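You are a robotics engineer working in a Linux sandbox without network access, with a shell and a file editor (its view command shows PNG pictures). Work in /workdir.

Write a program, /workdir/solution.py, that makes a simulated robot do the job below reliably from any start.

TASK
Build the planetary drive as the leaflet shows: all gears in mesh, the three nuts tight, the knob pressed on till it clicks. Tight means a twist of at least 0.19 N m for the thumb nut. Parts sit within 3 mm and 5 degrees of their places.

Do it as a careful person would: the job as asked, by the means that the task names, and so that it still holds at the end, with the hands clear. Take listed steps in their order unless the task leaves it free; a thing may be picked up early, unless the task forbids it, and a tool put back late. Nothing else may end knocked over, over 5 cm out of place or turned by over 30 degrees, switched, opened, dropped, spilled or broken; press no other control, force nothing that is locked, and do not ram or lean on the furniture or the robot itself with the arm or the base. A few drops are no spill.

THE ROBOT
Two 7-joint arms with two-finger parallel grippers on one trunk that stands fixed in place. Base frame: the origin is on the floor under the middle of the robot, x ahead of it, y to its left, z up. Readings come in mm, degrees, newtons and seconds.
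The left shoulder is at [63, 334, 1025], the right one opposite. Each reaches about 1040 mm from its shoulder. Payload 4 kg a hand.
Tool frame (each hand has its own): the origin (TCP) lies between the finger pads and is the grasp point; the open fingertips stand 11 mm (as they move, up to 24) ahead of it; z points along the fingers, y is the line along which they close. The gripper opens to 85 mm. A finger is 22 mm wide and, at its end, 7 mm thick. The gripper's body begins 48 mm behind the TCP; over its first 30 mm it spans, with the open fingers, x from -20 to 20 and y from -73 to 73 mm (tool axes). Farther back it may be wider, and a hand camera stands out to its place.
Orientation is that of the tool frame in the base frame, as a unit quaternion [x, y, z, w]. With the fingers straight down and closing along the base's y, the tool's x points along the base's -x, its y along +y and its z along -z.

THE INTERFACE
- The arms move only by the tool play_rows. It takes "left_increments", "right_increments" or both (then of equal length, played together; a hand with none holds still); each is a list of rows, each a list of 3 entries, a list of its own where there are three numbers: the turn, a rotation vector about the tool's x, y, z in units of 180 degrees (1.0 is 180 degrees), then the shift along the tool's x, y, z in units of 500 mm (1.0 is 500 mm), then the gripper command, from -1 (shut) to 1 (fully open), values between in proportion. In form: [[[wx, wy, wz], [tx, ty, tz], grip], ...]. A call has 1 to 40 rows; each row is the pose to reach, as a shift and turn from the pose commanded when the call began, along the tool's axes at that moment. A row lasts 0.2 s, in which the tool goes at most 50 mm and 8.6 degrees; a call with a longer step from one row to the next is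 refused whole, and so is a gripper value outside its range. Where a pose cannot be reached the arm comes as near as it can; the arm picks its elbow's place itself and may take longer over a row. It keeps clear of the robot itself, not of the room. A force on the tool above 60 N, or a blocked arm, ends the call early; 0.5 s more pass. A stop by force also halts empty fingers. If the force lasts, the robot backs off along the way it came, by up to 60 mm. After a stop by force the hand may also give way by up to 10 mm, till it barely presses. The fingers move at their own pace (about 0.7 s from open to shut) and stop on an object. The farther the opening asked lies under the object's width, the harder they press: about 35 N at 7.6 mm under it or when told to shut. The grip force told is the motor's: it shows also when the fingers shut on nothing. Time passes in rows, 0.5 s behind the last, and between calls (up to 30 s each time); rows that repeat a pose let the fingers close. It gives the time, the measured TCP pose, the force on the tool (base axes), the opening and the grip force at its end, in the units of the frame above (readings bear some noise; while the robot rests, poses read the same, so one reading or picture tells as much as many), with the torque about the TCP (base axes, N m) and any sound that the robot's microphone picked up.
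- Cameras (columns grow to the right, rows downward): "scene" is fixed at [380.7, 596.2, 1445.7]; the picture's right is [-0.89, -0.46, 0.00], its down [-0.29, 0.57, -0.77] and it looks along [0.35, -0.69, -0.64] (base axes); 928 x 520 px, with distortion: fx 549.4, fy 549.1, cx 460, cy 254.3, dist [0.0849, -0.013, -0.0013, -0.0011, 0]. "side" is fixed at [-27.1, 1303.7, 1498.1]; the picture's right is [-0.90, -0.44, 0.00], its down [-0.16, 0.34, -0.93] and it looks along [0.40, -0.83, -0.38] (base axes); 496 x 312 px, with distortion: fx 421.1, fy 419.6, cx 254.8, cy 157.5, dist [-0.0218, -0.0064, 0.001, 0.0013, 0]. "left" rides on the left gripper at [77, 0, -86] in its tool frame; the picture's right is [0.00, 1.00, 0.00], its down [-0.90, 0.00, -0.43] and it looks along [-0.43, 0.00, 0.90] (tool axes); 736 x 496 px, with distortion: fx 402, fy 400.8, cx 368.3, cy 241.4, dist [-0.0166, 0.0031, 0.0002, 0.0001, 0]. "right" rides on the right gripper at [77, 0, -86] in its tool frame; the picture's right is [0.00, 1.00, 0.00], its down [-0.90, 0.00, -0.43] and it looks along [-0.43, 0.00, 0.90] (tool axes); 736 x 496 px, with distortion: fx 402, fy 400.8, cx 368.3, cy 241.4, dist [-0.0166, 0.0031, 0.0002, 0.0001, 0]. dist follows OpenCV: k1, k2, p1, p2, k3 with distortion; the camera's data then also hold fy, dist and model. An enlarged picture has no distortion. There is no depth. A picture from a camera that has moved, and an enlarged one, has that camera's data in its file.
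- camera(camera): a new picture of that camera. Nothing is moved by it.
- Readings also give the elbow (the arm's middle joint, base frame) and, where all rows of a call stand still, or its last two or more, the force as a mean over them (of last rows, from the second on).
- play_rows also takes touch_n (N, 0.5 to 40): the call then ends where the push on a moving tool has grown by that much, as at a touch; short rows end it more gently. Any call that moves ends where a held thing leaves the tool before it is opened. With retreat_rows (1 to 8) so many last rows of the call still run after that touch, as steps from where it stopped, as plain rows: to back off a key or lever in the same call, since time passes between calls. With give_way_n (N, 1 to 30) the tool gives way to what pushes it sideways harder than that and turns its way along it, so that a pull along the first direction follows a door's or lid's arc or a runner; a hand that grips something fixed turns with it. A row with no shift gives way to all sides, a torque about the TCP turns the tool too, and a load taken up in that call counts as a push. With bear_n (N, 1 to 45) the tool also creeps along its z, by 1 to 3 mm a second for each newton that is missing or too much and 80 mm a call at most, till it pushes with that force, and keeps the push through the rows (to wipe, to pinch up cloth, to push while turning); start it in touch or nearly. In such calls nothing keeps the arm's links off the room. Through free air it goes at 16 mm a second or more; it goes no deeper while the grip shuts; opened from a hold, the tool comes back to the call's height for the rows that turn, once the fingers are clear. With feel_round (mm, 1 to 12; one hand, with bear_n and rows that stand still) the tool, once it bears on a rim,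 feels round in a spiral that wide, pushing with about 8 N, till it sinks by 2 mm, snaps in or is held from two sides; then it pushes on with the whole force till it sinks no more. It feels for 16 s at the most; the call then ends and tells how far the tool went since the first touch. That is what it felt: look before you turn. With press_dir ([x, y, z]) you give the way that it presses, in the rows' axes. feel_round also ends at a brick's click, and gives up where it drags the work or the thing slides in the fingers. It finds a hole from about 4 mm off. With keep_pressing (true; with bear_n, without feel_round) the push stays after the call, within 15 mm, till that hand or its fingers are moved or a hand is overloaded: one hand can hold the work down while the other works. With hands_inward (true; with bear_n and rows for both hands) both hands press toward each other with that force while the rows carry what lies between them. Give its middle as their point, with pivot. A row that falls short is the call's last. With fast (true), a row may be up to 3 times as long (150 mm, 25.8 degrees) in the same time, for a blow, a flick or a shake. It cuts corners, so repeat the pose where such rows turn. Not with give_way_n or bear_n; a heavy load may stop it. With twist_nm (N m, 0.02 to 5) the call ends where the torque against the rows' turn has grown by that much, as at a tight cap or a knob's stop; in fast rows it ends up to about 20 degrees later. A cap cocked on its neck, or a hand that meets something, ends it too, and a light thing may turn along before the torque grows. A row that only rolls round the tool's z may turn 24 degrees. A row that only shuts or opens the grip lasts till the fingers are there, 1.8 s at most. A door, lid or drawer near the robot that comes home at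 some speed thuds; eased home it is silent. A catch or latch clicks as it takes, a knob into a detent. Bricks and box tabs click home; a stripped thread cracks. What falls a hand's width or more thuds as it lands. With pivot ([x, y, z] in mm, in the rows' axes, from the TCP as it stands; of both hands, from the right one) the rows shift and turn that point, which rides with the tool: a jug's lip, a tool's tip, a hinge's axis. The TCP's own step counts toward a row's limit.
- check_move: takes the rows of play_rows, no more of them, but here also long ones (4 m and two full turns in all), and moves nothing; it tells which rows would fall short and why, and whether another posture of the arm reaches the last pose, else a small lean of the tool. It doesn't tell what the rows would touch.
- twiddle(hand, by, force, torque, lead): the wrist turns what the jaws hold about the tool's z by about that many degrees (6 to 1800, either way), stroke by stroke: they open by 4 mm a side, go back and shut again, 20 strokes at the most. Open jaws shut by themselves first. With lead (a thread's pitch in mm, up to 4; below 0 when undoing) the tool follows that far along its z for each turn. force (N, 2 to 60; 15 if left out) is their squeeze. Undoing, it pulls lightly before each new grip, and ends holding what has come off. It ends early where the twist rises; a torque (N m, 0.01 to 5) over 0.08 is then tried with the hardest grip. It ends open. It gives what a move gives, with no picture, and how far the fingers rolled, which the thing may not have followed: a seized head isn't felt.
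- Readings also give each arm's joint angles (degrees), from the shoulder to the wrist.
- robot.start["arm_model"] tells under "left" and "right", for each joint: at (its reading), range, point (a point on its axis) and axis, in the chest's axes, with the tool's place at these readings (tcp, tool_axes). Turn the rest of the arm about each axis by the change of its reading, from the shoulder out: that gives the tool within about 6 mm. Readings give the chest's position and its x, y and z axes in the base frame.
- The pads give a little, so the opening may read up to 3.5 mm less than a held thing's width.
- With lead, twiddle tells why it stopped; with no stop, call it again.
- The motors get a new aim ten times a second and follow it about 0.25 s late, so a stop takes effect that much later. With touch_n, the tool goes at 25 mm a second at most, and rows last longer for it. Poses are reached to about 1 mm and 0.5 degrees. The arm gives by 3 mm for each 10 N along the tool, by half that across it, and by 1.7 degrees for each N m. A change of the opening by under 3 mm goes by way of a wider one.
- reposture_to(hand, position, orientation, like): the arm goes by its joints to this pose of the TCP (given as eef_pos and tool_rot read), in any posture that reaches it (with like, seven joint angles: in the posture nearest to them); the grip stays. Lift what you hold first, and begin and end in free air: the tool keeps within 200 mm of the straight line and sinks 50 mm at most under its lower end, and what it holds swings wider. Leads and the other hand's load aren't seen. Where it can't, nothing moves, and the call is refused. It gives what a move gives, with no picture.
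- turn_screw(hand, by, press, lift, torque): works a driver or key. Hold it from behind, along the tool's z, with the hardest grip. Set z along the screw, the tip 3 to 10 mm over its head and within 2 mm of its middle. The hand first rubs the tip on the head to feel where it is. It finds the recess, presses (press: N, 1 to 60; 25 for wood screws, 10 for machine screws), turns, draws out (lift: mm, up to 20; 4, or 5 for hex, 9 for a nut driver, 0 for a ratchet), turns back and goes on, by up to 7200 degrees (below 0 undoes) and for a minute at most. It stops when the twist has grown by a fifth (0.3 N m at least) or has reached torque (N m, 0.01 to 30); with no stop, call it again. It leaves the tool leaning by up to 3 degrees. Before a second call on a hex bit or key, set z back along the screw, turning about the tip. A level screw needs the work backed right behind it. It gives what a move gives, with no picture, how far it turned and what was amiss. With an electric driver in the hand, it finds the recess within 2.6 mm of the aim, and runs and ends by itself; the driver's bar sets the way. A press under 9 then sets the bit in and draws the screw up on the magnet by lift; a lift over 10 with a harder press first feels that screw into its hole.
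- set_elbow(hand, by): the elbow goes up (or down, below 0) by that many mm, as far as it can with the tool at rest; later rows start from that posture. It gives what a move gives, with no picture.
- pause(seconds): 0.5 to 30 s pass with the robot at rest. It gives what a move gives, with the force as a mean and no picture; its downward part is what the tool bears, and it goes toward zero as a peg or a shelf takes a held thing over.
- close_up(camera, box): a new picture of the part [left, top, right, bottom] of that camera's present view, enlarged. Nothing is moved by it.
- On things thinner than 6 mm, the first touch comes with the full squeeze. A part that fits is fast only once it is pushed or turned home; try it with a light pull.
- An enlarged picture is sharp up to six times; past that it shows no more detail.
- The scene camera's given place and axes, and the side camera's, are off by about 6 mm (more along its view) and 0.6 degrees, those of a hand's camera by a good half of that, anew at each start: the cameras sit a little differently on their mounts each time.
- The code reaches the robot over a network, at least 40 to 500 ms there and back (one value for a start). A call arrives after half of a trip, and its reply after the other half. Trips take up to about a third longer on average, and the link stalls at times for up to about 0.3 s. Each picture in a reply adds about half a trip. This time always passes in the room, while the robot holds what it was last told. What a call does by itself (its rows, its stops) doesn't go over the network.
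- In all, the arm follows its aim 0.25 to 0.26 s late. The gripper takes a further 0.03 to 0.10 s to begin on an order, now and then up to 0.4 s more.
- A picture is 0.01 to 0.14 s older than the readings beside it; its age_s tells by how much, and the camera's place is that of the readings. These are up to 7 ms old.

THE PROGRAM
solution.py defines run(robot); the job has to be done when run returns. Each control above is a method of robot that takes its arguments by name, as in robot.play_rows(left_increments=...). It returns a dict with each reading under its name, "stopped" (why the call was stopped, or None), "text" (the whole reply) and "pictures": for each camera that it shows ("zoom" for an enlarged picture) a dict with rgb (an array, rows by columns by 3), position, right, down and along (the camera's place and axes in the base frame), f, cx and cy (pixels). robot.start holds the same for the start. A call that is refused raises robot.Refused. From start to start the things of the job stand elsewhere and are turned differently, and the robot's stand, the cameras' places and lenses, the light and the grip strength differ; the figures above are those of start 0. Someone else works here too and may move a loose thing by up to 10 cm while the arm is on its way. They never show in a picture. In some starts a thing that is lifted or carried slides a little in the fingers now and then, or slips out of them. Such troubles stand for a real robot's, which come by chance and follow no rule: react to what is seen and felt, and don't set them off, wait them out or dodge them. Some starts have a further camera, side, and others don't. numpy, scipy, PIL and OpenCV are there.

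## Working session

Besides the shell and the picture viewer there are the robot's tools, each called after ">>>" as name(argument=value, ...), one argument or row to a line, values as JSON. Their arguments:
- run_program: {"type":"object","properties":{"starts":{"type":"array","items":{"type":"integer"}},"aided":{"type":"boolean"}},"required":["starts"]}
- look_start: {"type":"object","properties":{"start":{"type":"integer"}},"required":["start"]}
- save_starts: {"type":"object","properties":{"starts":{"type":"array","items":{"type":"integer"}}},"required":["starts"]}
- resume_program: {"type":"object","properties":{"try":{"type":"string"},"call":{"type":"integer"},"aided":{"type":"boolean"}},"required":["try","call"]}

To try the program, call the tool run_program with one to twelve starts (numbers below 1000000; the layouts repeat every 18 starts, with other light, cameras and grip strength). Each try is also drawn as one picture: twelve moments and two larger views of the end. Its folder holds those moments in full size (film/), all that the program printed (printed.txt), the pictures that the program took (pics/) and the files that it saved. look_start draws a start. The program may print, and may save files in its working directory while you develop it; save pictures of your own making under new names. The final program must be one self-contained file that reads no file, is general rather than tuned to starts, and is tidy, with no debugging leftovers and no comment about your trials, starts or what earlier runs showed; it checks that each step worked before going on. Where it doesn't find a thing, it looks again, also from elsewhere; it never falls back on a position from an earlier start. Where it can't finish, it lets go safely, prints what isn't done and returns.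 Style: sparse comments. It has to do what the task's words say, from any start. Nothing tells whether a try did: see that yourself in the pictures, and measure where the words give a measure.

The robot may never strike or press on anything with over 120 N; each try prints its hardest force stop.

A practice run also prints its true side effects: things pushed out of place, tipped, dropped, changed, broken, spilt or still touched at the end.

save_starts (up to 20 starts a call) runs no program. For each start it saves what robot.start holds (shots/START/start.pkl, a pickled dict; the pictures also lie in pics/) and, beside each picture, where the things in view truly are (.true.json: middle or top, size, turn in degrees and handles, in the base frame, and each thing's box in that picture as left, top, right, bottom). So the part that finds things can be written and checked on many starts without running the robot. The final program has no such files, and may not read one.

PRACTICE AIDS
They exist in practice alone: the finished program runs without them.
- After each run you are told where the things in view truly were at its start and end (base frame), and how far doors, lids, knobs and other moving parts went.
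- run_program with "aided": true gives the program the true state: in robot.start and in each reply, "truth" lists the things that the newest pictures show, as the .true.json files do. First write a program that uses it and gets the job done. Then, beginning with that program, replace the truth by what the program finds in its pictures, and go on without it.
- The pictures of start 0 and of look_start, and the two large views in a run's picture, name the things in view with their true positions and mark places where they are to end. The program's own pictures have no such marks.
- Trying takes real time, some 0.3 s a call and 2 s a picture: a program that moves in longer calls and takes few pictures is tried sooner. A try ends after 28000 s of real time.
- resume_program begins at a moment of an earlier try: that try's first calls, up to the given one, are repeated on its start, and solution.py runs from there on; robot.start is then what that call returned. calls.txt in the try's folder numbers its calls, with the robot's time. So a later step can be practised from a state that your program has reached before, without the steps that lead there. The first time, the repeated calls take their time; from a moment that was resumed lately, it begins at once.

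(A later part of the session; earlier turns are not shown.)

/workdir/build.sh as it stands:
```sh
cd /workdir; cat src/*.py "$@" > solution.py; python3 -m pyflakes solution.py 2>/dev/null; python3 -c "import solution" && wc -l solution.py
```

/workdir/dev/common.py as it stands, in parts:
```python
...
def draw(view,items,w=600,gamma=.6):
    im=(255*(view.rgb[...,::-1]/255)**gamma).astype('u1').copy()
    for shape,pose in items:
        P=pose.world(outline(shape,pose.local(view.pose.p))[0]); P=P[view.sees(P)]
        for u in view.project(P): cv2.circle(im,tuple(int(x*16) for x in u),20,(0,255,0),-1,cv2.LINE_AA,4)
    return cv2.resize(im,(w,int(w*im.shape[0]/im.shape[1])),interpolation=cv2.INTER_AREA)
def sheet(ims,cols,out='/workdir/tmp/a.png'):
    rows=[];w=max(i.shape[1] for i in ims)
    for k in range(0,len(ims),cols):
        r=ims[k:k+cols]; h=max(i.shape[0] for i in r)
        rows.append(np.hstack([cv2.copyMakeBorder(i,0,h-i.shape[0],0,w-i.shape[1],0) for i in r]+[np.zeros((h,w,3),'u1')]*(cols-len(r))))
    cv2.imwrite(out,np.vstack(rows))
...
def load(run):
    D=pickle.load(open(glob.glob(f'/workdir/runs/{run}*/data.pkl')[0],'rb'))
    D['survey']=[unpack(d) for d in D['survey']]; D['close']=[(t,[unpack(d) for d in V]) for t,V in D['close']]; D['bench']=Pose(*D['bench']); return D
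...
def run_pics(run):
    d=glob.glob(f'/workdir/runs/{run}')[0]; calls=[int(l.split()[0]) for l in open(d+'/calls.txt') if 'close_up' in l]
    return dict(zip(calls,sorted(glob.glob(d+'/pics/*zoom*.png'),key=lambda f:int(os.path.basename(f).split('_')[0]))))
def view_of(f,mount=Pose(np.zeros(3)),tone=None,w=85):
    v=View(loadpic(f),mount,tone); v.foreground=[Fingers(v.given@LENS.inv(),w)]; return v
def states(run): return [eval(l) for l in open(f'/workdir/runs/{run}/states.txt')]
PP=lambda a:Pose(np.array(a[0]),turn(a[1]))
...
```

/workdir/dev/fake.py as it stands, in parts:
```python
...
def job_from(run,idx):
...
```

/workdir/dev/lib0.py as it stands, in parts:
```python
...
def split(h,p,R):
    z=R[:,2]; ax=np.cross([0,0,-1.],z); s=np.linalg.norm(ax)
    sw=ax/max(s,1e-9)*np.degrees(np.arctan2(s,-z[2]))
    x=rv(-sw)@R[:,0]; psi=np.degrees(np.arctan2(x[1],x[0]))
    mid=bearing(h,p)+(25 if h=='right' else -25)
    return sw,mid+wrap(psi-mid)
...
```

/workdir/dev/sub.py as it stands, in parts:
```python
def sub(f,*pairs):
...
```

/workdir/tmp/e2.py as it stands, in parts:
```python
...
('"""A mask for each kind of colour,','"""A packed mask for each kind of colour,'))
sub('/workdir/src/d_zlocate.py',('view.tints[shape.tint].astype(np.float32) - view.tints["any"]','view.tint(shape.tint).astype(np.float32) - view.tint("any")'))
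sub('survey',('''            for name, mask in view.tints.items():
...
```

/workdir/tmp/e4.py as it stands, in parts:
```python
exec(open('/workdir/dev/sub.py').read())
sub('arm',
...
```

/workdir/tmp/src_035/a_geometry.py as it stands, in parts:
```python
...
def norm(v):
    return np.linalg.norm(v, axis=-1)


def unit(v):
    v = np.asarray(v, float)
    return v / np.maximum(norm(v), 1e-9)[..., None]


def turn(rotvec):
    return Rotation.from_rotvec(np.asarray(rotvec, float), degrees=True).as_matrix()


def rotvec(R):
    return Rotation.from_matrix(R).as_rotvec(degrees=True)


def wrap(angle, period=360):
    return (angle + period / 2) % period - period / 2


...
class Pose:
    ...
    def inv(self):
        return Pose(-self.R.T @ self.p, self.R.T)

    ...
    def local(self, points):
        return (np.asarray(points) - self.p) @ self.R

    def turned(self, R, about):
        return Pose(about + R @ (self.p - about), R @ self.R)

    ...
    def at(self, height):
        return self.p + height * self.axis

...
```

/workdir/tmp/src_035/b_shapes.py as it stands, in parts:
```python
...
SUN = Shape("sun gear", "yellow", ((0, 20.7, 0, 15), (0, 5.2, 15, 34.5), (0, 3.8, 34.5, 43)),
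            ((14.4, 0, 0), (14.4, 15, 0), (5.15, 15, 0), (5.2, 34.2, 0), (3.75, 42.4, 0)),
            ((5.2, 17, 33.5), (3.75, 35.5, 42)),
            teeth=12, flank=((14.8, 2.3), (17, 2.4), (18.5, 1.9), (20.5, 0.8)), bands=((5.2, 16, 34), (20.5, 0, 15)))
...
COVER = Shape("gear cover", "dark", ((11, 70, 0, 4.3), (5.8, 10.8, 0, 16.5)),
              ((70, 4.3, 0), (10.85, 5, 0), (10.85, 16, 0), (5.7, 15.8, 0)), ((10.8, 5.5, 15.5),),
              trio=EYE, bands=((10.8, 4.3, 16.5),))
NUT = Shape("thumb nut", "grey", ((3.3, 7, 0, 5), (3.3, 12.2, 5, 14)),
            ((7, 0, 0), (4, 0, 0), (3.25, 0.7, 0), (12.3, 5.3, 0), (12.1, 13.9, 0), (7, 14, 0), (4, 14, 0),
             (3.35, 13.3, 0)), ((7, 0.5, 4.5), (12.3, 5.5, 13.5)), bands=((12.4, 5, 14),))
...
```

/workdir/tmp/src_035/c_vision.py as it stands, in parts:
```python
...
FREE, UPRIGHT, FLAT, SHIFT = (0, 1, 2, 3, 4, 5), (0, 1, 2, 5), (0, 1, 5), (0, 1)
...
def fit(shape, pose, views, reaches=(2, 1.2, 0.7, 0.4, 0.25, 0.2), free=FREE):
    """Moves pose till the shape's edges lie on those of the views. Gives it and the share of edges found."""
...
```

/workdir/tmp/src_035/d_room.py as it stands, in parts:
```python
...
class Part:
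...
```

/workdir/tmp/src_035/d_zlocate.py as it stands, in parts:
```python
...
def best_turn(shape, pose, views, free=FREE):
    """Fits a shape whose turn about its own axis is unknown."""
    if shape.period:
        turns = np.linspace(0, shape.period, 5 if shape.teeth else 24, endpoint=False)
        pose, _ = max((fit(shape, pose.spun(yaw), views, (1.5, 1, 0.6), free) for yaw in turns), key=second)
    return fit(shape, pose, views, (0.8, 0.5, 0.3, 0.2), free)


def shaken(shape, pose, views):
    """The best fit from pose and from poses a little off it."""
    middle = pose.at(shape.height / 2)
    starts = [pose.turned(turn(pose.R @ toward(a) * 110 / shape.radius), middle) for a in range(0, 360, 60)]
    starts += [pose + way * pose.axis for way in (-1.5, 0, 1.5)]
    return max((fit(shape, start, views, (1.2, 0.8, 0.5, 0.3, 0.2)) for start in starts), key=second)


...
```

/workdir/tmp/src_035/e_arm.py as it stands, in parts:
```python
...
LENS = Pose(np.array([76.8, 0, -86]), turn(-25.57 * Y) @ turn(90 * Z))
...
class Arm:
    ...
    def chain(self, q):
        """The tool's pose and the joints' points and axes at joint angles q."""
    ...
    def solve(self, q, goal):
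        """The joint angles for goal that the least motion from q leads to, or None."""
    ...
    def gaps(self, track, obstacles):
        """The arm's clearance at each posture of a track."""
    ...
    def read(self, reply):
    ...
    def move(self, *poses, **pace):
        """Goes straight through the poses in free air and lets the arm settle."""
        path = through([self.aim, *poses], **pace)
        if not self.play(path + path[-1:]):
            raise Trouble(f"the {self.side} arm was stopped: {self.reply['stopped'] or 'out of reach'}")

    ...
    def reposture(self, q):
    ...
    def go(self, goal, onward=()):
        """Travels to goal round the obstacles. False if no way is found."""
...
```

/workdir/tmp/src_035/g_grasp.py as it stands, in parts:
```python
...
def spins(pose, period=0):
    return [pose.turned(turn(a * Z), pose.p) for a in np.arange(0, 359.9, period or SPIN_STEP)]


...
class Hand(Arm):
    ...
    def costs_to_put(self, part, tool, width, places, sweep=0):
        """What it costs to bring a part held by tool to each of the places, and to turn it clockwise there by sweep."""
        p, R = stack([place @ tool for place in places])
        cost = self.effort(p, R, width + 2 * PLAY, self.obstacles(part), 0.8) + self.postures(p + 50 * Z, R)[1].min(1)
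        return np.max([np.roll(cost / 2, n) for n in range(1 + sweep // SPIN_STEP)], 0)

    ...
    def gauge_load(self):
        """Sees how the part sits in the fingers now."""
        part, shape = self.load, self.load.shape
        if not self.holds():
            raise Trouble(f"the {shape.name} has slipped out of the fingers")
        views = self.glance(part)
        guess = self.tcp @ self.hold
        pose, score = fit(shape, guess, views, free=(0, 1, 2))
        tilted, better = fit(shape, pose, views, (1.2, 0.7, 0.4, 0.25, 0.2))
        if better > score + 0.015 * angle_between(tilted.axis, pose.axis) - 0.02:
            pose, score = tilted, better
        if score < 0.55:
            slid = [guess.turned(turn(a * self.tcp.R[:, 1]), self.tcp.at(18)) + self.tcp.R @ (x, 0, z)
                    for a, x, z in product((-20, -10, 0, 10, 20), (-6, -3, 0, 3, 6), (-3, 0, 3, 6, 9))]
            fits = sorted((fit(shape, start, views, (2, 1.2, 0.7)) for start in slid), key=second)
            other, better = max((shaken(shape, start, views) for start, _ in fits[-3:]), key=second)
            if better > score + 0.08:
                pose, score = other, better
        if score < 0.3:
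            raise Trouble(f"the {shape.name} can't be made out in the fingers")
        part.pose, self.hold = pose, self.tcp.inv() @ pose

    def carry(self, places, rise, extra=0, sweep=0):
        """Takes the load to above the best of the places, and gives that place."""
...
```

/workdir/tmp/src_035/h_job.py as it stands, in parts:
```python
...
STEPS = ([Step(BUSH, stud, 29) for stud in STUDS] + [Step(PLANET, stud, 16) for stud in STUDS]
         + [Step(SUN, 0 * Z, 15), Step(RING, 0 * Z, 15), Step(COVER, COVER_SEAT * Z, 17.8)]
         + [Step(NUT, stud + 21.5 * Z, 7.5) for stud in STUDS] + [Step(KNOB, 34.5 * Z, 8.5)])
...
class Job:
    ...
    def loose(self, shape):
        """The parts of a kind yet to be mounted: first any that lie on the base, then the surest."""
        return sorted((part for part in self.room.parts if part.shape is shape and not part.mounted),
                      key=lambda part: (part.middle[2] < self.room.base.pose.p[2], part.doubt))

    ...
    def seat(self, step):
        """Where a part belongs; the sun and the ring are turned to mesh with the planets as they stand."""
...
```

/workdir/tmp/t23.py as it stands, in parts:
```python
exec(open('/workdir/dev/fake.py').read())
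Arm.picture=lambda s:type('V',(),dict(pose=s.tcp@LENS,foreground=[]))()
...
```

```bash
cd /workdir && sed -n 8,40p dev/common.py | cut -c1-220; cat src/b_shapes.py | sed -n 1,121p; python3 - <<'EOF'
import cv2,numpy as np,glob
ims=[cv2.resize(cv2.imread(glob.glob(f'/workdir/runs/035_start263/pics/{n}_zoom*.png')[0]),(552,372)) for n in (338,343,430,471)]
cv2.imwrite('/workdir/tmp/v.png',np.vstack([np.hstack(ims[:2]),np.hstack(ims[2:])]))
EOF
```

```text
    im=(255*(view.rgb[...,::-1]/255)**gamma).astype('u1').copy()
    for shape,pose in items:
        P=pose.world(outline(shape,pose.local(view.pose.p))[0]); P=P[view.sees(P)]
        for u in view.project(P): cv2.circle(im,tuple(int(x*16) for x in u),20,(0,255,0),-1,cv2.LINE_AA,4)
    return cv2.resize(im,(w,int(w*im.shape[0]/im.shape[1])),interpolation=cv2.INTER_AREA)
def sheet(ims,cols,out='/workdir/tmp/a.png'):
    rows=[];w=max(i.shape[1] for i in ims)
    for k in range(0,len(ims),cols):
        r=ims[k:k+cols]; h=max(i.shape[0] for i in r)
        rows.append(np.hstack([cv2.copyMakeBorder(i,0,h-i.shape[0],0,w-i.shape[1],0) for i in r]+[np.zeros((h,w,3),'u1')]*(cols-len(r))))
    cv2.imwrite(out,np.vstack(rows))
def dims(shape,pose,views,reach=.4):
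    f=[match_edges(shape,pose,v,reach) for v in views]
    P,N,W,S,L=(np.concatenate(c) for c in zip(*f)); P=pose.local(P); N=N@pose.R; out=[]
    for l in np.unique(L):
        k=L==l; p=P[k].copy()
        if l>=100: p-=STUDS[norm(p[:,None,:2]-STUDS[:,:2]).argmin(1)]
        J=np.c_[np.sum(unit(p*[1,1,0])*N[k],1),N[k][:,2]]; x=np.zeros(2)
        if shape.teeth and len(shape.rims)+2*len(shape.walls)<=l:
            J[:,0]=np.sum(np.cross(Z,unit(p*[1,1,0]))*N[k],1)*np.sign(wrap(heading(p),shape.period))
        for s in (.5,.3,.15,.1,.1):
            w=S[k]/(1+((W[k]-J@x)/s)**2); x=np.linalg.solve(J.T*w@J+.05*np.eye(2),J.T*w@W[k])
        out.append(f'[{l}: r{norm(p[:,:2]).mean():.1f}{x[0]:+.2f} z{p[:,2].mean():.1f}{x[1]:+.2f} q{w.mean():.1f}]')
    return ' '.join(out)
def unpack(d):
    g=Pose(*d['given']); pic=dict(rgb=cv2.imdecode(d['rgb'],1),position=g.p,right=g.R[:,0],down=g.R[:,1],along=g.R[:,2],f=d['focal'][0],fy=d['focal'][1],cx=d['centre'][0]+.5,cy=d['centre'][1]+.5,dist=d['dist'])
    v=View(pic,g.inv()@Pose(*d['pose'])); v.foreground=[Fingers(g@LENS.inv(),d['width'])]; v.side=d['side']; return v
def load(run):
    D=pickle.load(open(glob.glob(f'/workdir/runs/{run}*/data.pkl')[0],'rb'))
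    D['survey']=[unpack(d) for d in D['survey']]; D['close']=[(t,[unpack(d) for d in V]) for t,V in D['close']]; D['bench']=Pose(*D['bench']); return D
SHAPES={s.name:s for s in(BASE,BUSH,PLANET,SUN,RING,COVER,NUT,KNOB)}
RUNS=['005']+[f'012_start{s}' for s in (0,2,4,5,8,9,10,11)]
def toned(D):
# ---------------------------------------------------------------- the parts

@dataclass(frozen=True, eq=False)
class Shape:
    """A turned part; z runs up its axis from its foot."""
    name: str
    tint: str
    solids: tuple             # (bore radius, outer radius, bottom, top)
    rims: tuple               # circular edges: (radius, z, fillet)
    walls: tuple = ()         # cylinders seen in outline: (radius, bottom, top)
    teeth: int = 0            # a tooth lies on +x
    flank: tuple = ()         # (radius, half thickness) along a tooth
    trio: "Shape" = None      # repeated at the three studs
    bands: tuple = ()         # where to grip, the first one for mounting: (half width, bottom, top)
    reversible: bool = False  # either face may be up

    @property
    def radius(self):
        return max(s[1] for s in self.solids)

    @property
    def height(self):
        return max(s[3] for s in self.solids)

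    @property
    def period(self):
        return 360 / self.teeth if self.teeth else 120 if self.trio else 0

    @cached_property
    def hulls(self):
        """The corners of convex pieces that make up the shape."""
        pieces = []
        for bore, outer, *ends in self.solids:
            arcs = np.arange(0, 360, 20)[:, None] + [0, 10, 20] if bore > 20 else [np.linspace(0, 360, int(16 + outer / 2))]
            pieces += [np.vstack([r * toward(arc) + z * Z for r, z in product((outer, bore)[:1 + (bore > 20)], ends)])
                       for arc in arcs]
        return pieces


STUDS = 40.5 * toward(np.array([0., 120, 240]))
PLATE_HEIGHT, BOARD_HEIGHT, COVER_SEAT = 58, 8, 17

STUD = Shape("stud", "grey", ((0, 3, 0, 29),), ((2.75, 0, 0), (1.95, 28.7, 0)), ((2.85, 1, 27.5),))
BASE = Shape("drive base", "grey", ((0, 79, -PLATE_HEIGHT, -0.7), (0, 4, 0, 10.5)),
             ((78.9, -0.7, 0), (3.85, 0, 0), (3.85, 9.7, 0)), ((3.9, 1, 8.5),), trio=STUD)
BUSH = Shape("brass bush", "yellow", ((3.3, 7, 0, 16),),
             ((6.95, 0.3, 0), (6.95, 15.7, 0), (4, 0, 0), (4, 16, 0)), ((6.9, 1, 15),),
             bands=((7, 0, 16),), reversible=True)
PLANET = Shape("planet gear", "blue", ((7.2, 25.2, 0, 15),),
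               ((7.2, 0.8, 0), (7.2, 14.2, 0), (8, 0, 0), (8, 15, 0), (18.85, 0, 0), (18.85, 15, 0)),
               teeth=15, flank=((19.3, 2.55), (21.3, 2.5), (23, 1.85), (25, 0.7)),
               bands=((25, 0, 15),), reversible=True)
SUN = Shape("sun gear", "yellow", ((0, 20.7, 0, 15), (0, 5.2, 15, 34.5), (0, 3.8, 34.5, 43)),
            ((14.4, 0, 0), (14.4, 15, 0), (5.15, 15, 0), (5.2, 34.2, 0), (3.75, 42.4, 0)),
            ((5.2, 17, 33.5), (3.75, 35.5, 42)),
            teeth=12, flank=((14.8, 2.3), (17, 2.4), (18.5, 1.9), (20.5, 0.8)), bands=((5.2, 16, 34), (20.5, 0, 15)))
RING = Shape("ring gear", "red", ((60.3, 75.6, 0, 15),), ((75.6, 0.3, 0), (75.6, 14.7, 0)),
             teeth=42, flank=((60.6, 1.1), (66.2, 3.9)), bands=((7.6, 0, 15),), reversible=True)
EYE = Shape("eye", "dark", (), ((3.9, 4.5, 0), (6, 4.5, 0)))
COVER = Shape("gear cover", "dark", ((11, 70, 0, 4.3), (5.8, 10.8, 0, 16.5)),
              ((70, 4.3, 0), (10.85, 5, 0), (10.85, 16, 0), (5.7, 15.8, 0)), ((10.8, 5.5, 15.5),),
              trio=EYE, bands=((10.8, 4.3, 16.5),))
NUT = Shape("thumb nut", "grey", ((3.3, 7, 0, 5), (3.3, 12.2, 5, 14)),
            ((7, 0, 0), (4, 0, 0), (3.25, 0.7, 0), (12.3, 5.3, 0), (12.1, 13.9, 0), (7, 14, 0), (4, 14, 0),
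             (3.35, 13.3, 0)), ((7, 0.5, 4.5), (12.3, 5.5, 13.5)), bands=((12.4, 5, 14),))
KNOB = Shape("hand knob", "dark", ((4.2, 12.8, 0, 8), (0, 12.8, 8, 17), (0, 11, 17, 20)),
             ((12.9, 0.3, 0), (4.8, 0, 0), (12.95, 9.6, 0), (9.85, 17, 3)), ((12.9, 1, 17),), bands=((12.9, 0, 17),))
KIT = {RING: 1, COVER: 1, PLANET: 3, SUN: 1, BUSH: 3, KNOB: 1, NUT: 3}


def inside(shape, points, skin=0.15):
    r, z = np.hypot(points[..., 0], points[..., 1]), points[..., 2]
    hit = np.zeros(r.shape, bool)
    for bore, outer, bottom, top in shape.solids:
        hit |= (r > bore + skin if bore else True) & (r < outer - skin) & (z > bottom + skin) & (z < top - skin)
    if shape.teeth:
        radii, halves = np.transpose(shape.flank)
        off = r * np.radians(abs(wrap(heading(points), shape.period)))
        hit &= (r < radii[0] - 0.7) | (r > radii[-1] + 0.7) | (off < np.interp(r, radii, halves) - skin)
    return hit


def outline(shape, eye):
    """Points and tangents of the edges seen from eye, all in the shape's frame."""
    points, tangents = [], []
    for r, z, fillet in shape.rims:
        out = toward(np.linspace(0, 360, int(20 + 12 * r ** 0.5), endpoint=False))
        rim = r * out + z * Z
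        if fillet:
            sight = eye - rim
            normal = unit(sight[:, 2:] * out - np.sum(sight * out, 1)[:, None] * Z) * np.sign(sight[:, 2:])
            keep = normal[:, 2] > 0
            points.append((rim + fillet * normal)[keep])
            tangents.append(unit(np.cross(sight, normal))[keep])
        else:
            points.append(rim)
            tangents.append(np.cross(Z, out))
    for (r, bottom, top), side in product(shape.walls, (-1, 1)):
        if norm(eye[:2]) > 1.2 * r:
            out = toward(heading(eye) + side * np.degrees(np.arccos(r / norm(eye[:2]))))
            heights = np.linspace(bottom, top, int(1.2 * (top - bottom) * norm(unit(eye)[:2])) + 1)
            points.append(r * out + heights[:, None] * Z)
            tangents.append(np.tile(Z, (len(heights), 1)))
    if shape.teeth:
        radii, halves = np.transpose(shape.flank)
        out = toward(np.arange(shape.teeth) * shape.period)
        across = np.cross(Z, out)
        for r, side, z in product(np.linspace(radii[0] + 0.6, radii[-1] - 0.6, 3), (-1, 1), (1.5, 13.5)):
            low, half, high = np.interp([r - 0.5, r, r + 0.5], radii, halves)
            points.append(r * out + side * half * across + z * Z)
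            tangents.append(unit(out + side * (high - low) * across))
    points, tangents = np.vstack(points), np.vstack(tangents)
    rays = points[:, None] + unit(eye - points)[:, None] * np.geomspace(0.5, 40, 14)[:, None]
    seen = ~inside(shape, rays).any(1)
    points, tangents = points[seen], tangents[seen]
    for stud in STUDS if shape.trio else ():
        p, t = outline(shape.trio, eye - stud)
        points, tangents = np.vstack([points, p + stud]), np.vstack([tangents, t])
    return points, tangents

Traceback (most recent call last):
  File "<stdin>", line 2, in <module>
IndexError: list index out of range
```

View /workdir/tmp/v.png

```text
The path /workdir/tmp/v.png does not exist. Please provide a valid path.
```

```bash
cd /workdir && ls runs/035_start263/pics | grep png | awk -F_ '$1>=325 && $1<=475' | tr '\n' ' '; ls runs/035_start263/pics | grep -c png; sed -n 40,60p dev/common.py | cut -c1-200
```

```text
325_zoom.png 332_zoom.png 334_zoom.png 336_zoom.png 338_zoom.png 342_zoom.png 349_zoom.png 351_right.png 352_zoom.png 354_zoom.png 363_zoom.png 365_zoom.png 367_zoom.png 369_zoom.png 372_zoom.png 379_zoom.png 384_right.png 385_zoom.png 387_zoom.png 400_zoom.png 402_zoom.png 404_right.png 405_zoom.png 407_zoom.png 420_zoom.png 422_zoom.png 424_right.png 426_zoom.png 428_zoom.png 430_zoom.png 433_zoom.png 446_zoom.png 448_zoom.png 460_zoom.png 462_zoom.png 464_zoom.png 467_zoom.png 470_zoom.png 212
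def toned(D):
    B=Pose(np.r_[D['bench'].p[:2],745],D['bench'].R); cells=grid(B,(0,0),(520,900),8)
    for side in ('left','right'):
        V=[v for v in D['survey'] if v.side==side]
        if V:
            b=bench_colour(np.vstack([sample(v.chroma(),v.project(cells))[v.sees(cells)] for v in V[:6]]))
            for v in V+[v for t,W in D['close'] for v in W if v.side==side]: v.tone=b
    return D
def run_pics(run):
    d=glob.glob(f'/workdir/runs/{run}')[0]; calls=[int(l.split()[0]) for l in open(d+'/calls.txt') if 'close_up' in l]
    return dict(zip(calls,sorted(glob.glob(d+'/pics/*zoom*.png'),key=lambda f:int(os.path.basename(f).split('_')[0]))))
def view_of(f,mount=Pose(np.zeros(3)),tone=None,w=85):
    v=View(loadpic(f),mount,tone); v.foreground=[Fingers(v.given@LENS.inv(),w)]; return v
def states(run): return [eval(l) for l in open(f'/workdir/runs/{run}/states.txt')]
PP=lambda a:Pose(np.array(a[0]),turn(a[1]))
def room_of(S):
    m=Room(); box=lambda B:[Box(PP(a),np.array(l),np.array(h),s) for a,l,h,s in B]
    m.bench,m.depth,m.furniture,m.boards=PP(S['bench']),S['depth'],box(S['furn']),box(S['boards']); m.parts=[Part(SHAPES[n],PP(a),d,k) for n,a,d,k in S['parts']]; m.base=m.parts[0]; return m
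def full_pics(run,side):
    return sorted(glob.glob(f'/workdir/runs/{run}/pics/*_{side}.png'),key=lambda f:int(os.path.basename(f).split('_')[0]))[1:]
```

```bash
cd /workdir && cat > tmp/t24.py <<'EOF'
exec(open('/workdir/dev/common.py').read())
P=run_pics('035_start263')
sheet([draw(view_of(P[n]),[],520) for n in (338,343,430,471)],2)
EOF
python3 tmp/t24.py
```

```text
(no output)
```

View /workdir/tmp/a.png

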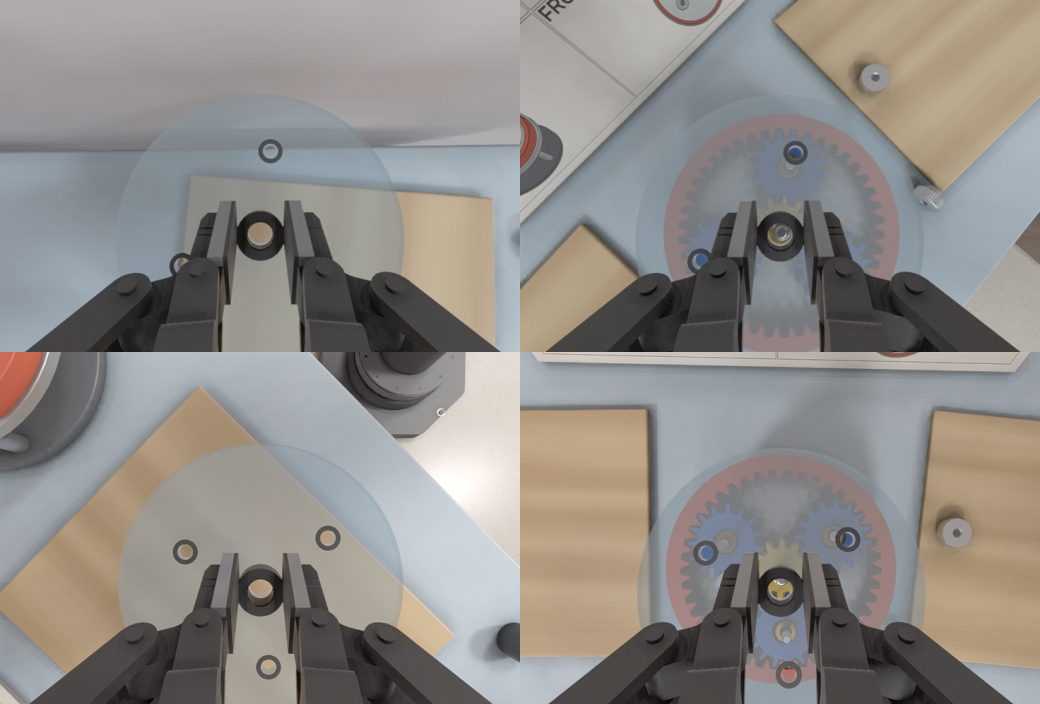

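```bash
cd /workdir && cat > tmp/e5.py <<'EOF'
exec(open('/workdir/dev/sub.py').read())
sub('/workdir/src/d_zlocate.py',('turns = np.linspace(0, shape.period, 5 if shape.teeth else 24, endpoint=False)','turns = wrap(np.linspace(0, shape.period, 5 if shape.teeth else 30, endpoint=False), shape.period)'))
sub('grasp',('''        if score < 0.55:
            slid =''','''        if shape.period and score < 0.8:
            spun, better = best_turn(shape, pose, views)
            if better > score + 0.08:
                pose, score = spun, better
        if score < (0.72 if shape.radius > 30 else 0.55):
            slid ='''),
('''            other, better = max((shaken(shape, start, views) for start, _ in fits[-3:]), key=second)
''','''            other, better = max((shaken(shape, best_turn(shape, start, views)[0], views) for start, _ in fits[-3:]),
                                key=second)
'''))
EOF
python3 tmp/e5.py && cat > tmp/t25.py <<'EOF'
exec(open('/workdir/dev/fake.py').read())
run='035_start263'; P=run_pics(run); j=job_from(run,324); S=states(run)[0]
for n,k in((338,1),(343,1),(345,1),(430,0),(435,0),(471,0)):
    a=j.arms[k]; v=view_of(P[n],PP(S['arms'][k][0]),np.array(S['arms'][k][2]),20.5); a.tcp=v.given@LENS.inv(); a.width=a.load_width=20.5
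    a.glance=lambda p:[v]; a.load=Part(COVER,None)
    f=[best_turn(COVER,fit(replace(COVER,trio=None),Pose(a.tcp.at(d)-h*Z),[v],(5,3,2,1),UPRIGHT)[0],[v]) for d in(8,14) for h in(12,17,22)]
    T,s=max(f,key=second); out=[]; t=time.time()
    for sp,ti in((0,0),(3,0),(-4,0),(6,0),(-10,0),(4,6),(-5,-10)):
        a.hold=a.tcp.inv()@T.spun(sp).turned(turn(ti*a.tcp.R[:,1]),a.tcp.at(18)); a.gauge_load(); e=a.load.pose
        out.append((round(norm(e.p-T.p),1).item(),round(norm(rotvec(e.R@T.R.T)),1).item()))
    print(n,round(s,2),round(T.tilt,1),out,round(time.time()-t,1))
EOF
python3 tmp/t25.py
```

```text
338 0.88 0.1 [(0.0, 0.0), (0.0, 0.0), (0.0, 0.0), (0.0, 0.0), (0.0, 0.0), (0.0, 0.0), (0.0, 0.0)] 1.5
343 0.8 0.4 [(0.0, 0.0), (0.0, 0.0), (0.0, 0.0), (0.0, 0.0), (0.0, 0.0), (0.0, 0.0), (0.0, 0.0)] 2.2
345 0.83 0.3 [(0.0, 0.0), (0.0, 0.0), (0.0, 0.0), (0.0, 0.0), (0.0, 0.0), (0.0, 0.0), (0.0, 0.0)] 5.1
430 0.96 0.2 [(0.0, 0.0), (0.0, 0.0), (0.0, 0.0), (0.0, 0.0), (0.0, 0.0), (0.0, 0.0), (0.0, 0.0)] 2.3
435 0.88 0.4 [(0.0, 0.0), (0.0, 0.0), (0.0, 0.0), (0.0, 0.0), (0.0, 0.0), (0.0, 0.0), (0.0, 0.0)] 5.6
471 0.89 6.5 [(0.0, 0.0), (0.0, 0.0), (0.0, 0.0), (0.0, 0.0), (0.0, 0.0), (0.0, 0.0), (0.0, 0.0)] 5.4
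```

```bash
cd /workdir && cat > tmp/t26.py <<'EOF'
exec(open('/workdir/dev/fake.py').read())
run='035_start259'; P=run_pics(run); j=job_from(run,580); S=states(run)[0]; a=j.arms[1]; j.hand=a; a.parked=False
T=lambda n:view_of(P[n]).given@LENS.inv()
a.reposture(a.solve(np.array([26.,42,43,123,-98,22,81]),T(584))); print(a.q); a.move(T(586)); print(a.q)
print(''.join(open(f'/workdir/runs/{run}/calls.txt').readlines()[583:600]).replace('\n','; '))
nut=j.loose(NUT)[0]; nut.pose=Pose(np.array([585.27,-464.5,740.73])); nut.doubt=0; step=STEPS[11]
_r=Arm.reposture
def rep(s,q):
    tr=np.linspace(s.q,q,13); print('REP',s.q.round(),q.round(),j.room.bench.local(s.tcp.p).round()); print('  gaps',s.gaps(tr,j.room.fixtures).round()); print('  elbow y',np.array([j.room.bench.local(s.chain(x)[1][3])[1] for x in tr]).round())
    Ts=np.array([s.chain(x)[0].p for x in tr]); d=unit(Ts[-1]-Ts[0]); print('  off line',norm(np.cross(Ts-Ts[0],d)).round(),'z',Ts[:,2].round()); _r(s,q)
Arm.reposture=rep
def onward(arm, grasp):
    lean = np.degrees(np.arcsin(grasp.tool.R[2, 0]))
    return arm.costs_to_put(nut, grasp.tool, grasp.width, spins(j.seat(step)), 90).min() + ((lean - 18) / 18) ** 2
goal=Pose(np.array([586.7,-450.4,768.7]),T(598).R); a.width=a.opening=35
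print(a.go(goal+60*Z,[goal])); a.move(goal); a.load=nut; a.hold=goal.inv()@nut.pose; a.width=24.7; a.move(T(598)); nut.pose=a.tcp@a.hold; print(a.q)
a.carry(spins(j.seat(step)),SUN.height+14-step.place[2],sweep=90)
EOF
python3 tmp/t26.py
```

```text
[ 26.4   41.77  42.85 122.78 -97.81  21.92  80.9 ]Traceback (most recent call last):
  File "/workdir/tmp/t26.py", line 4, in <module>
    a.reposture(a.solve(np.array([26.,42,43,123,-98,22,81]),T(584))); print(a.q); a.move(T(586)); print(a.q)
                                                                                  ~~~~~~^^^^^^^^
  File "<string>", line 843, in move
Trouble: the right arm was stopped: fake unreachable
```

```bash
cd /workdir && sed -i 's/a.move(T(586))/a.go(T(586))/' tmp/t26.py && python3 tmp/t26.py; python3 - <<'EOF'
import pickle
s=pickle.load(open('/workdir/shots/7/start.pkl','rb')); print(s['arm_model']['right']['range'])
EOF
```

```text
[ 26.4   41.77  42.85 122.78 -97.81  21.92  80.9 ]
[  5.98  66.52  52.43  28.56 -46.1  109.89   2.32]
584 1344.7 s close_up; 585 1348.4 s play_rows; 586 1348.6 s close_up; 587 1354.9 s play_rows; 588 1356.8 s play_rows; 589 1363.3 s reposture_to; 590 1365.1 s play_rows; 591 1365.3 s close_up; 592 1367.2 s play_rows; 593 1369.1 s play_rows; 594 1371.1 s play_rows; 595 1373.2 s play_rows; 596 1374.8 s play_rows; 597 1377.5 s play_rows; 598 1377.8 s close_up; 599 1379.8 s play_rows; 600 1390.0 s reposture_to; 
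REP [ 14.  59.  54.  35. -44. 112.  -0.] [  28.   43.   25.   74.   22.   79. -112.] [124. 180. 230.]
  gaps [83. 85. 86. 76. 66. 59. 55. 53. 54. 57. 62. 67. 72.]
  elbow y [229. 235. 241. 246. 251. 256. 260. 264. 267. 270. 273. 275. 277.]
  off line [ 0.  3.  6.  9. 11. 13. 13. 14. 13. 11.  8.  4.  0.] z [970. 967. 964. 962. 960. 958. 957. 958. 959. 961. 963. 967. 970.]
True
[  20.04   59.26   23.28   68.01   20.66   66.93 -113.61]
REP [  20.   53.   24.   65.   21.   75. -109.] [  7.  70.  21.  24. -58.  99. 107.] [121.  49. 168.]
  gaps [24. 36. 49. 69. 69. 62. 59. 60. 66. 74. 72. 69. 66.]
  elbow y [257. 252. 248. 243. 238. 232. 227. 221. 214. 208. 201. 194. 187.]
  off line [ 0. 18. 34. 47. 57. 64. 66. 65. 60. 50. 37. 20.  0.] z [909. 891. 875. 862. 852. 845. 843. 844. 849. 858. 872. 889. 909.]
[[-175.0, 175.0], [-126.0, 126.0], [-175.0, 175.0], [2.0, 145.0], [-175.0, 175.0], [-117.0, 117.0], [-175.0, 175.0]]
```

```bash
cd /workdir && cat > dev/exp.py <<'EOF'


def run(robot):
    np.set_printoptions(precision=0,suppress=True,linewidth=200)
    st=dict(robot.pause(seconds=.5)); st['arm_model']=MODEL; st['pictures']={h:robot.camera(camera=h)['pictures'][h] for h in('left','right')}
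    class R:
        start=st; Refused=robot.Refused
        def __getattr__(s,n): return getattr(robot,n)
    a=Job(R()).arms[1]
    def to(q,n=1):
        for x in np.linspace(a.q,q,n+1)[1:]:
            t,q0=a.reply['t'],a.q
            try: a.reposture(x)
            except Exception as e: print('EXC',str(e)[:200])
            print(round(a.reply['t']-t,1),round(abs(x-q0).max()),a.q-x)
        print(a.reply['text'][:230].replace('\n',' | '))
    qa,qb=np.array([20.,53,24,65,21,75,-109]),np.array([7.,70,21,24,-58,99,107])
    up=np.array([12,-12,0,0,0,0,0.])
    to(qa+up,3); to(qb+up,4); to(qa+up,2); to(qb+up); to(qa+up,3); to(qa); to(qb)
EOF
python3 - <<'EOF' >> dev/exp.py
print('MODEL=',eval(open('/workdir/runs/033_start241/states.txt').readline())['model'])
EOF
sh build.sh dev/exp.py
```

```text
2040 solution.py
```

>>> resume_program(
  try="033_start241",
  call=37,
)

```text
start 241: the program ran to its end; ended at 158 s after 18 calls; force stops 0; side effects: none; picture: runs/036_start241/film.png
truly, at the start (base frame, mm): drive base middle [730.0, -57.0, 783.0], turned -95.0 degrees; brass bush middle [560.0, 43.0, 748.0], turned 165.0 degrees; planet gear middle [984.0, 227.0, 747.0], turned 37.0 degrees; brass bush middle [554.0, -205.0, 748.0], turned -104.0 degrees; planet gear middle [695.0, 310.0, 755.0], turned 176.0 degrees; brass bush middle [627.0, -361.0, 756.0], turned -19.0 degrees; planet gear middle [559.0, 162.0, 747.0], turned -28.0 degrees; sun gear middle [599.0, -85.0, 762.0], turned -59.0 degrees; ring gear middle [735.0, 138.0, 755.0], turned -90.0 degrees; gear cover middle [788.0, -378.0, 756.0], turned -86.0 degrees; thumb nut middle [537.0, -113.0, 747.0], turned -167.0 degrees; thumb nut middle [585.0, -464.0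, 747.0], turned -8.0 degrees; thumb nut middle [568.0, -287.0, 747.0], turned 114.0 degrees; hand knob middle [602.0, 241.0, 758.0], turned -97.0 degrees; ring gear board middle [707.0, 185.0, 744.0], turned -90.0 degrees; sun gear board middle [707.0, -305.0, 744.0], turned -90.0 degrees
truly, at the end (base frame, mm): drive base middle [730.0, -57.0, 783.0], turned -95.0 degrees; brass bush middle [560.0, 43.0, 748.0], turned 165.0 degrees; planet gear middle [984.0, 227.0, 747.0], turned 37.0 degrees; brass bush middle [554.0, -205.0, 748.0], turned -104.0 degrees; planet gear middle [695.0, 310.0, 755.0], turned 176.0 degrees; brass bush middle [627.0, -361.0, 756.0], turned -19.0 degrees; planet gear middle [559.0, 162.0, 747.0], turned -28.0 degrees; sun gear middle [599.0, -85.0, 762.0], turned -59.0 degrees; ring gear middle [735.0, 138.0, 755.0], turned -90.0 degrees; gear cover middle [788.0, -378.0, 756.0], turned -86.0 degrees; thumb nut middle [537.0, -113.0, 747.0], turned -167.0 degrees; thumb nut middle [585.0, -464.0, 747.0], turned -8.0 degrees; thumb nut middle [568.0, -287.0, 747.0], turned 114.0 degrees; hand knob middle [602.0, 241.0, 758.0], turned -97.0 degrees; leaflet middle [945.0, -53.0, 873.0], turned -89.0 degrees; sun gear board middle [707.0, -305.0, 744.0], turned -90.0 degrees
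2.5 25 [-0. -1. -2. -0.  2. -0. -1.]
1.9 23 [ 0. -0. -0.  0.  0. -0. -0.]
1.9 25 [ 0. -0.  1.  0. -1. -0.  0.]
t: 93.4 | left_eef_pos: [347.8, 493.4, 1023.8] | left_tool_rot: [0.966, 0.259, 0.0, -0.001] | left_wrist_force: [-0.1, 0.0, 0.1] | left_moment: [0.0, 0.0, 0.02] | left_gripper_width: 85.3 | left_finger_force: 0.0 | left_joint angles: [-89.4, 38
3.5 54 [-0.  0. -0.  0.  0. -0.  0.]
3.5 54 [-1. -0. -2. -0.  2. -0. -1.]
3.5 55 [-1.  0. -3. -1.  2. -0. -1.]
3.6 55 [-1. -0. -5.  0.  4. -1. -1.]
t: 107.5 | left_eef_pos: [347.7, 493.5, 1023.8] | left_tool_rot: [0.966, 0.259, -0.001, -0.002] | left_wrist_force: [-0.5, -0.2, 0.7] | left_moment: [0.0, 0.0, 0.0] | left_gripper_width: 85.3 | left_finger_force: 0.1 | left_joint angles: [-89.4
6.2 108 [ 0.  0.  0.  0. -0. -0.  0.]
6.2 108 [ 1.  0.  2.  0. -1. -1.  1.]
t: 119.9 | left_eef_pos: [347.8, 493.5, 1023.8] | left_tool_rot: [0.966, 0.259, -0.001, -0.002] | left_wrist_force: [-0.6, -0.4, 0.2] | left_moment: [-0.02, -0.01, -0.01] | left_gripper_width: 85.3 | left_finger_force: 0.0 | left_joint angles: 
11.6 215 [-1. -0. -5.  1.  4. -1. -0.]
t: 131.5 | left_eef_pos: [347.8, 493.5, 1023.8] | left_tool_rot: [0.966, 0.259, -0.001, -0.002] | left_wrist_force: [-0.4, 0.1, 0.2] | left_moment: [0.02, 0.04, 0.0] | left_gripper_width: 85.3 | left_finger_force: 0.1 | left_joint angles: [-89.
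4.5 72 [-0. -0. -1.  0.  1. -1. -0.]
4.4 72 [ 0.  0.  1. -0. -1.  0.  0.]
4.4 72 [ 1.  0.  2. -0. -1. -0.  1.]
t: 144.8 | left_eef_pos: [347.8, 493.6, 1023.8] | left_tool_rot: [0.966, 0.259, -0.001, -0.002] | left_wrist_force: [0.4, -0.4, 1.7] | left_moment: [-0.01, 0.03, 0.0] | left_gripper_width: 85.3 | left_finger_force: 0.1 | left_joint angles: [-89
1.4 13 [ 1.  0.  2.  0. -1. -1.  1.]
t: 146.2 | left_eef_pos: [347.9, 493.3, 1023.8] | left_tool_rot: [0.966, 0.259, 0.0, -0.001] | left_wrist_force: [-0.5, 0.3, -0.7] | left_moment: [0.0, 0.01, -0.02] | left_gripper_width: 85.3 | left_finger_force: 0.0 | left_joint angles: [-89.4
11.6 215 [-1. -0. -5.  0.  5. -1. -1.]
t: 157.8 | left_eef_pos: [347.8, 493.5, 1023.8] | left_tool_rot: [0.966, 0.259, -0.001, -0.002] | left_wrist_force: [-0.3, -0.1, -0.2] | left_moment: [0.01, 0.04, 0.03] | left_gripper_width: 85.3 | left_finger_force: 0.0 | left_joint angles: [-
```

```bash
cd /workdir && cat > solution.py <<'EOF'
def run(robot):
    s=robot.start
    for k in ('right_joint angles','right_elbow','right_eef_pos','right_tool_rot','right_gripper_width','left_eef_pos','stopped'): print(k,s.get(k))
EOF
```

```text
(no output)
```

>>> resume_program(
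  try="035_start259",
  call=599,
)

```text
start 259: the program ran to its end; ended at 1380 s after 0 calls; force stops 0; side effects: drive nut1 is still touched; picture: runs/037_start259/film.png
truly, at the start (base frame, mm): drive base middle [730.0, -57.0, 783.0], turned -95.0 degrees; brass bush middle [560.0, 43.0, 748.0], turned 165.0 degrees; planet gear middle [984.0, 227.0, 747.0], turned 37.0 degrees; brass bush middle [554.0, -205.0, 748.0], turned -104.0 degrees; planet gear middle [695.0, 310.0, 755.0], turned 176.0 degrees; brass bush middle [627.0, -361.0, 756.0], turned -19.0 degrees; planet gear middle [559.0, 162.0, 747.0], turned -28.0 degrees; sun gear middle [599.0, -85.0, 762.0], turned -59.0 degrees; ring gear middle [735.0, 138.0, 755.0], turned -90.0 degrees; gear cover middle [788.0, -378.0, 756.0], turned -86.0 degrees; thumb nut middle [537.0, -113.0, 747.0], turned -167.0 degrees; thumb nut middle [585.0, -464.0, 747.0], turned -8.0 degrees; thumb nut middle [568.0, -287.0, 747.0], turned 114.0 degrees; hand knob middle [602.0, 241.0, 758.0], turned -97.0 degrees; sun gear board middle [707.0, -305.0, 744.0], turned -90.0 degrees
truly, at the end (base frame, mm): drive base middle [730.0, -57.0, 783.0], turned -95.0 degrees; brass bush middle [713.0, -21.0, 806.0], turned 160.0 degrees; planet gear middle [771.0, -61.0, 805.0], turned 45.0 degrees; brass bush middle [707.0, -90.0, 806.0], turned -109.0 degrees; planet gear middle [707.0, -90.0, 805.0], turned 93.0 degrees; brass bush middle [771.0, -61.0, 806.0], turned 2.0 degrees; planet gear middle [713.0, -21.0, 805.0], turned -77.0 degrees; sun gear middle [730.0, -58.0, 820.0], turned -96.0 degrees; ring gear middle [731.0, -57.0, 805.0], turned -69.0 degrees; gear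 cover middle [730.0, -57.0, 823.0], turned -95.0 degrees; thumb nut middle [713.0, -21.0, 826.0], turned -62.0 degrees; thumb nut middle [635.0, -443.0, 887.0], turned -8.0 degrees; thumb nut middle [770.0, -61.0, 826.0], turned -83.0 degrees; hand knob middle [602.0, 241.0, 758.0], turned -97.0 degrees; sun gear board middle [707.0, -305.0, 744.0], turned -90.0 degrees; knurled nut middle [636.0, 600.0, 830.0], turned -90.0 degrees
right_joint angles [20.1, 52.9, 23.6, 65.3, 21.4, 74.3, -109.4]
right_elbow [378.1, -218.7, 1275.8]
right_eef_pos [636.8, -428.5, 908.2]
right_tool_rot [-0.617, 0.708, -0.226, -0.259]
right_gripper_width 24.7
left_eef_pos [347.3, 497.4, 1010.4]
stopped None
```

>>> resume_program(
  try="035_start259",
  call=600,
)

```text
start 259: the program ran to its end; ended at 1396 s after 0 calls; force stops 0; side effects: drive nut1 is still touched; picture: runs/038_start259/film.png
truly, at the start (base frame, mm): drive base middle [730.0, -57.0, 783.0], turned -95.0 degrees; brass bush middle [560.0, 43.0, 748.0], turned 165.0 degrees; planet gear middle [984.0, 227.0, 747.0], turned 37.0 degrees; brass bush middle [554.0, -205.0, 748.0], turned -104.0 degrees; planet gear middle [695.0, 310.0, 755.0], turned 176.0 degrees; brass bush middle [627.0, -361.0, 756.0], turned -19.0 degrees; planet gear middle [559.0, 162.0, 747.0], turned -28.0 degrees; sun gear middle [599.0, -85.0, 762.0], turned -59.0 degrees; ring gear middle [735.0, 138.0, 755.0], turned -90.0 degrees; gear cover middle [788.0, -378.0, 756.0], turned -86.0 degrees; thumb nut middle [537.0, -113.0, 747.0], turned -167.0 degrees; thumb nut middle [585.0, -464.0, 747.0], turned -8.0 degrees; thumb nut middle [568.0, -287.0, 747.0], turned 114.0 degrees; hand knob middle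 [602.0, 241.0, 758.0], turned -97.0 degrees; sun gear board middle [707.0, -305.0, 744.0], turned -90.0 degrees
truly, at the end (base frame, mm): drive base middle [730.0, -57.0, 783.0], turned -95.0 degrees; planet gear middle [771.0, -61.0, 805.0], turned 45.0 degrees; planet gear middle [707.0, -90.0, 805.0], turned 93.0 degrees; planet gear middle [713.0, -21.0, 805.0], turned -77.0 degrees; sun gear middle [730.0, -58.0, 820.0], turned -96.0 degrees; ring gear middle [731.0, -57.0, 805.0], turned -69.0 degrees; gear cover middle [730.0, -57.0, 823.0], turned -95.0 degrees; thumb nut middle [713.0, -21.0, 826.0], turned -62.0 degrees; thumb nut middle [707.0, -90.0, 887.0], turned -164.0 degrees; thumb nut middle [770.0, -61.0, 826.0], turned -83.0 degrees; hand knob middle [602.0, 241.0, 758.0], turned -97.0 degrees; leaflet middle [945.0, -53.0, 873.0], turned -89.0 degrees; sun gear board middle [707.0, -305.0, 744.0], turned -90.0 degrees; ring gear board middle [707.0, 185.0, 744.0], turned -90.0 degrees; knurled nut middle [636.0, 600.0, 830.0], turned -90.0 degrees; rack jaw middle [670.0, 590.0, 817.0], turned 90.0 degrees
right_joint angles [6.2, 69.6, 16.5, 24.8, -52.9, 98.2, 105.9]
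right_elbow [452.1, -291.7, 1169.8]
right_eef_pos [710.4, -103.4, 909.2]
right_tool_rot [0.562, 0.756, 0.2, -0.269]
right_gripper_width 24.7
left_eef_pos [347.3, 497.4, 1010.4]
stopped None
```

```bash
cd /workdir && tail -3 runs/038_start259/calls.txt; python3 - <<'EOF'
s=open('/workdir/dev/exp.py').read()
s=s.replace("to(qa+up,3); to(qb+up,4); to(qa+up,2); to(qb+up); to(qa+up,3); to(qa); to(qb)","qa=a.q.copy(); to(qb,4); to(qa,4); to(qb,2); to(qa,2); to(qb); to(qa); to(qb); to(qa)").replace("        print(a.reply['text'][:230].replace('\\n',' | '))\n","        print('--',a.reply['text'].split('chest axes')[-1][50:300].replace('\\n',' | '))\n")
open('/workdir/dev/exp.py','w').write(s)
EOF
sh build.sh dev/exp.py
```

```text
598 1377.8 s close_up
599 1379.8 s play_rows
600 1396.3 s reposture_to
2040 solution.py
```

>>> resume_program(
  try="035_start259",
  call=599,
)

```text
start 259: the program ran to its end; ended at 1485 s after 19 calls; force stops 0; side effects: pressed on flush door with the arm or base; picture: runs/039_start259/film.png
truly, at the start (base frame, mm): drive base middle [730.0, -57.0, 783.0], turned -95.0 degrees; brass bush middle [560.0, 43.0, 748.0], turned 165.0 degrees; planet gear middle [984.0, 227.0, 747.0], turned 37.0 degrees; brass bush middle [554.0, -205.0, 748.0], turned -104.0 degrees; planet gear middle [695.0, 310.0, 755.0], turned 176.0 degrees; brass bush middle [627.0, -361.0, 756.0], turned -19.0 degrees; planet gear middle [559.0, 162.0, 747.0], turned -28.0 degrees; sun gear middle [599.0, -85.0, 762.0], turned -59.0 degrees; ring gear middle [735.0, 138.0, 755.0], turned -90.0 degrees; gear cover middle [788.0, -378.0, 756.0], turned -86.0 degrees; thumb nut middle [537.0, -113.0, 747.0], turned -167.0 degrees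; thumb nut middle [585.0, -464.0, 747.0], turned -8.0 degrees; thumb nut middle [568.0, -287.0, 747.0], turned 114.0 degrees; hand knob middle [602.0, 241.0, 758.0], turned -97.0 degrees; sun gear board middle [707.0, -305.0, 744.0], turned -90.0 degrees
truly, at the end (base frame, mm): drive base middle [730.0, -57.0, 783.0], turned -95.0 degrees; planet gear middle [771.0, -61.0, 805.0], turned 45.0 degrees; planet gear middle [707.0, -90.0, 805.0], turned 93.0 degrees; planet gear middle [713.0, -21.0, 805.0], turned -77.0 degrees; sun gear middle [730.0, -58.0, 820.0], turned -96.0 degrees; ring gear middle [731.0, -57.0, 805.0], turned -69.0 degrees; gear cover middle [730.0, -57.0, 823.0], turned -95.0 degrees; thumb nut middle [713.0, -21.0, 826.0], turned -62.0 degrees; thumb nut middle [743.0, -203.0, 755.0], turned -151.0 degrees; thumb nut middle [770.0, -61.0, 826.0], turned -83.0 degrees; hand knob middle [602.0, 241.0, 758.0], turned -97.0 degrees; sun gear board middle [707.0, -305.0, 744.0], turned -90.0 degrees; knurled nut middle [636.0, 600.0, 830.0], turned -90.0 degrees; rack jaw middle [670.0, 590.0, 817.0], turned 90.0 degrees; shaft bracket middle [677.0, 600.0, 823.0], turned -90.0 degrees; stripped pinion middle [677.0, 599.0, 795.0], turned 0.0 degrees
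4.5 54 [-0. -0. -1.  0.  1. -0. -1.]
3.7 55 [-0. -0. -0.  0.  0. -0. -0.]
3.7 54 [-1.  0. -3. -1.  2.  0. -1.]
3.9 55 [-1.  0. -4. -1.  3. -0. -1.]
-- 0.0, 1.0]]
3.9 54 [-0.  0. -1. -0.  1. -0. -0.]
3.8 53 [ 0.  0.  0. -1. -0.  1.  0.]
3.6 54 [-0.  0. -0. -0.  0.  0.  0.]
3.6 54 [ 1.  0.  2. -0. -1. -0.  1.]
-- 0]]
6.7 108 [-0.  0. -0.  0.  0. -0. -0.]
7.7 108 [-1. -0. -6.  1.  5. -2. -0.]
-- 0]]
7.7 108 [ 0.  0.  0.  0. -0. -0.  0.]
6.5 108 [ 1.  0.  2.  0. -2. -0.  1.]
-- 0]]
EXC the right arm was stopped: stopped (right hand): the arm was blocked (upper arm on something outside); the commanded pose is now the measured one
11.0 215 [ -22.  -29.  -41.   80.   24. -101.  -41.]
--  [0.0007, -0.0013, 1.0]] | heard: thud | hardest press of base, trunk or arm so far: 188 N | stops so far: 1 | stopped (right hand): the arm was blocked (upper arm on something outside); the commanded pose is now the measured one
9.8 175 [ 1.  0.  2.  0. -2. -1.  1.]
-- 0]] | hardest press of base, trunk or arm so far: 188 N | stops so far: 1
11.7 215 [-1. -0. -6.  0.  5. -1. -1.]
-- 0]] | hardest press of base, trunk or arm so far: 188 N | stops so far: 1
11.7 216 [ 1.  0.  1. -0. -1. -0.  1.]
-- 0]] | hardest press of base, trunk or arm so far: 188 N | stops so far: 1
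```

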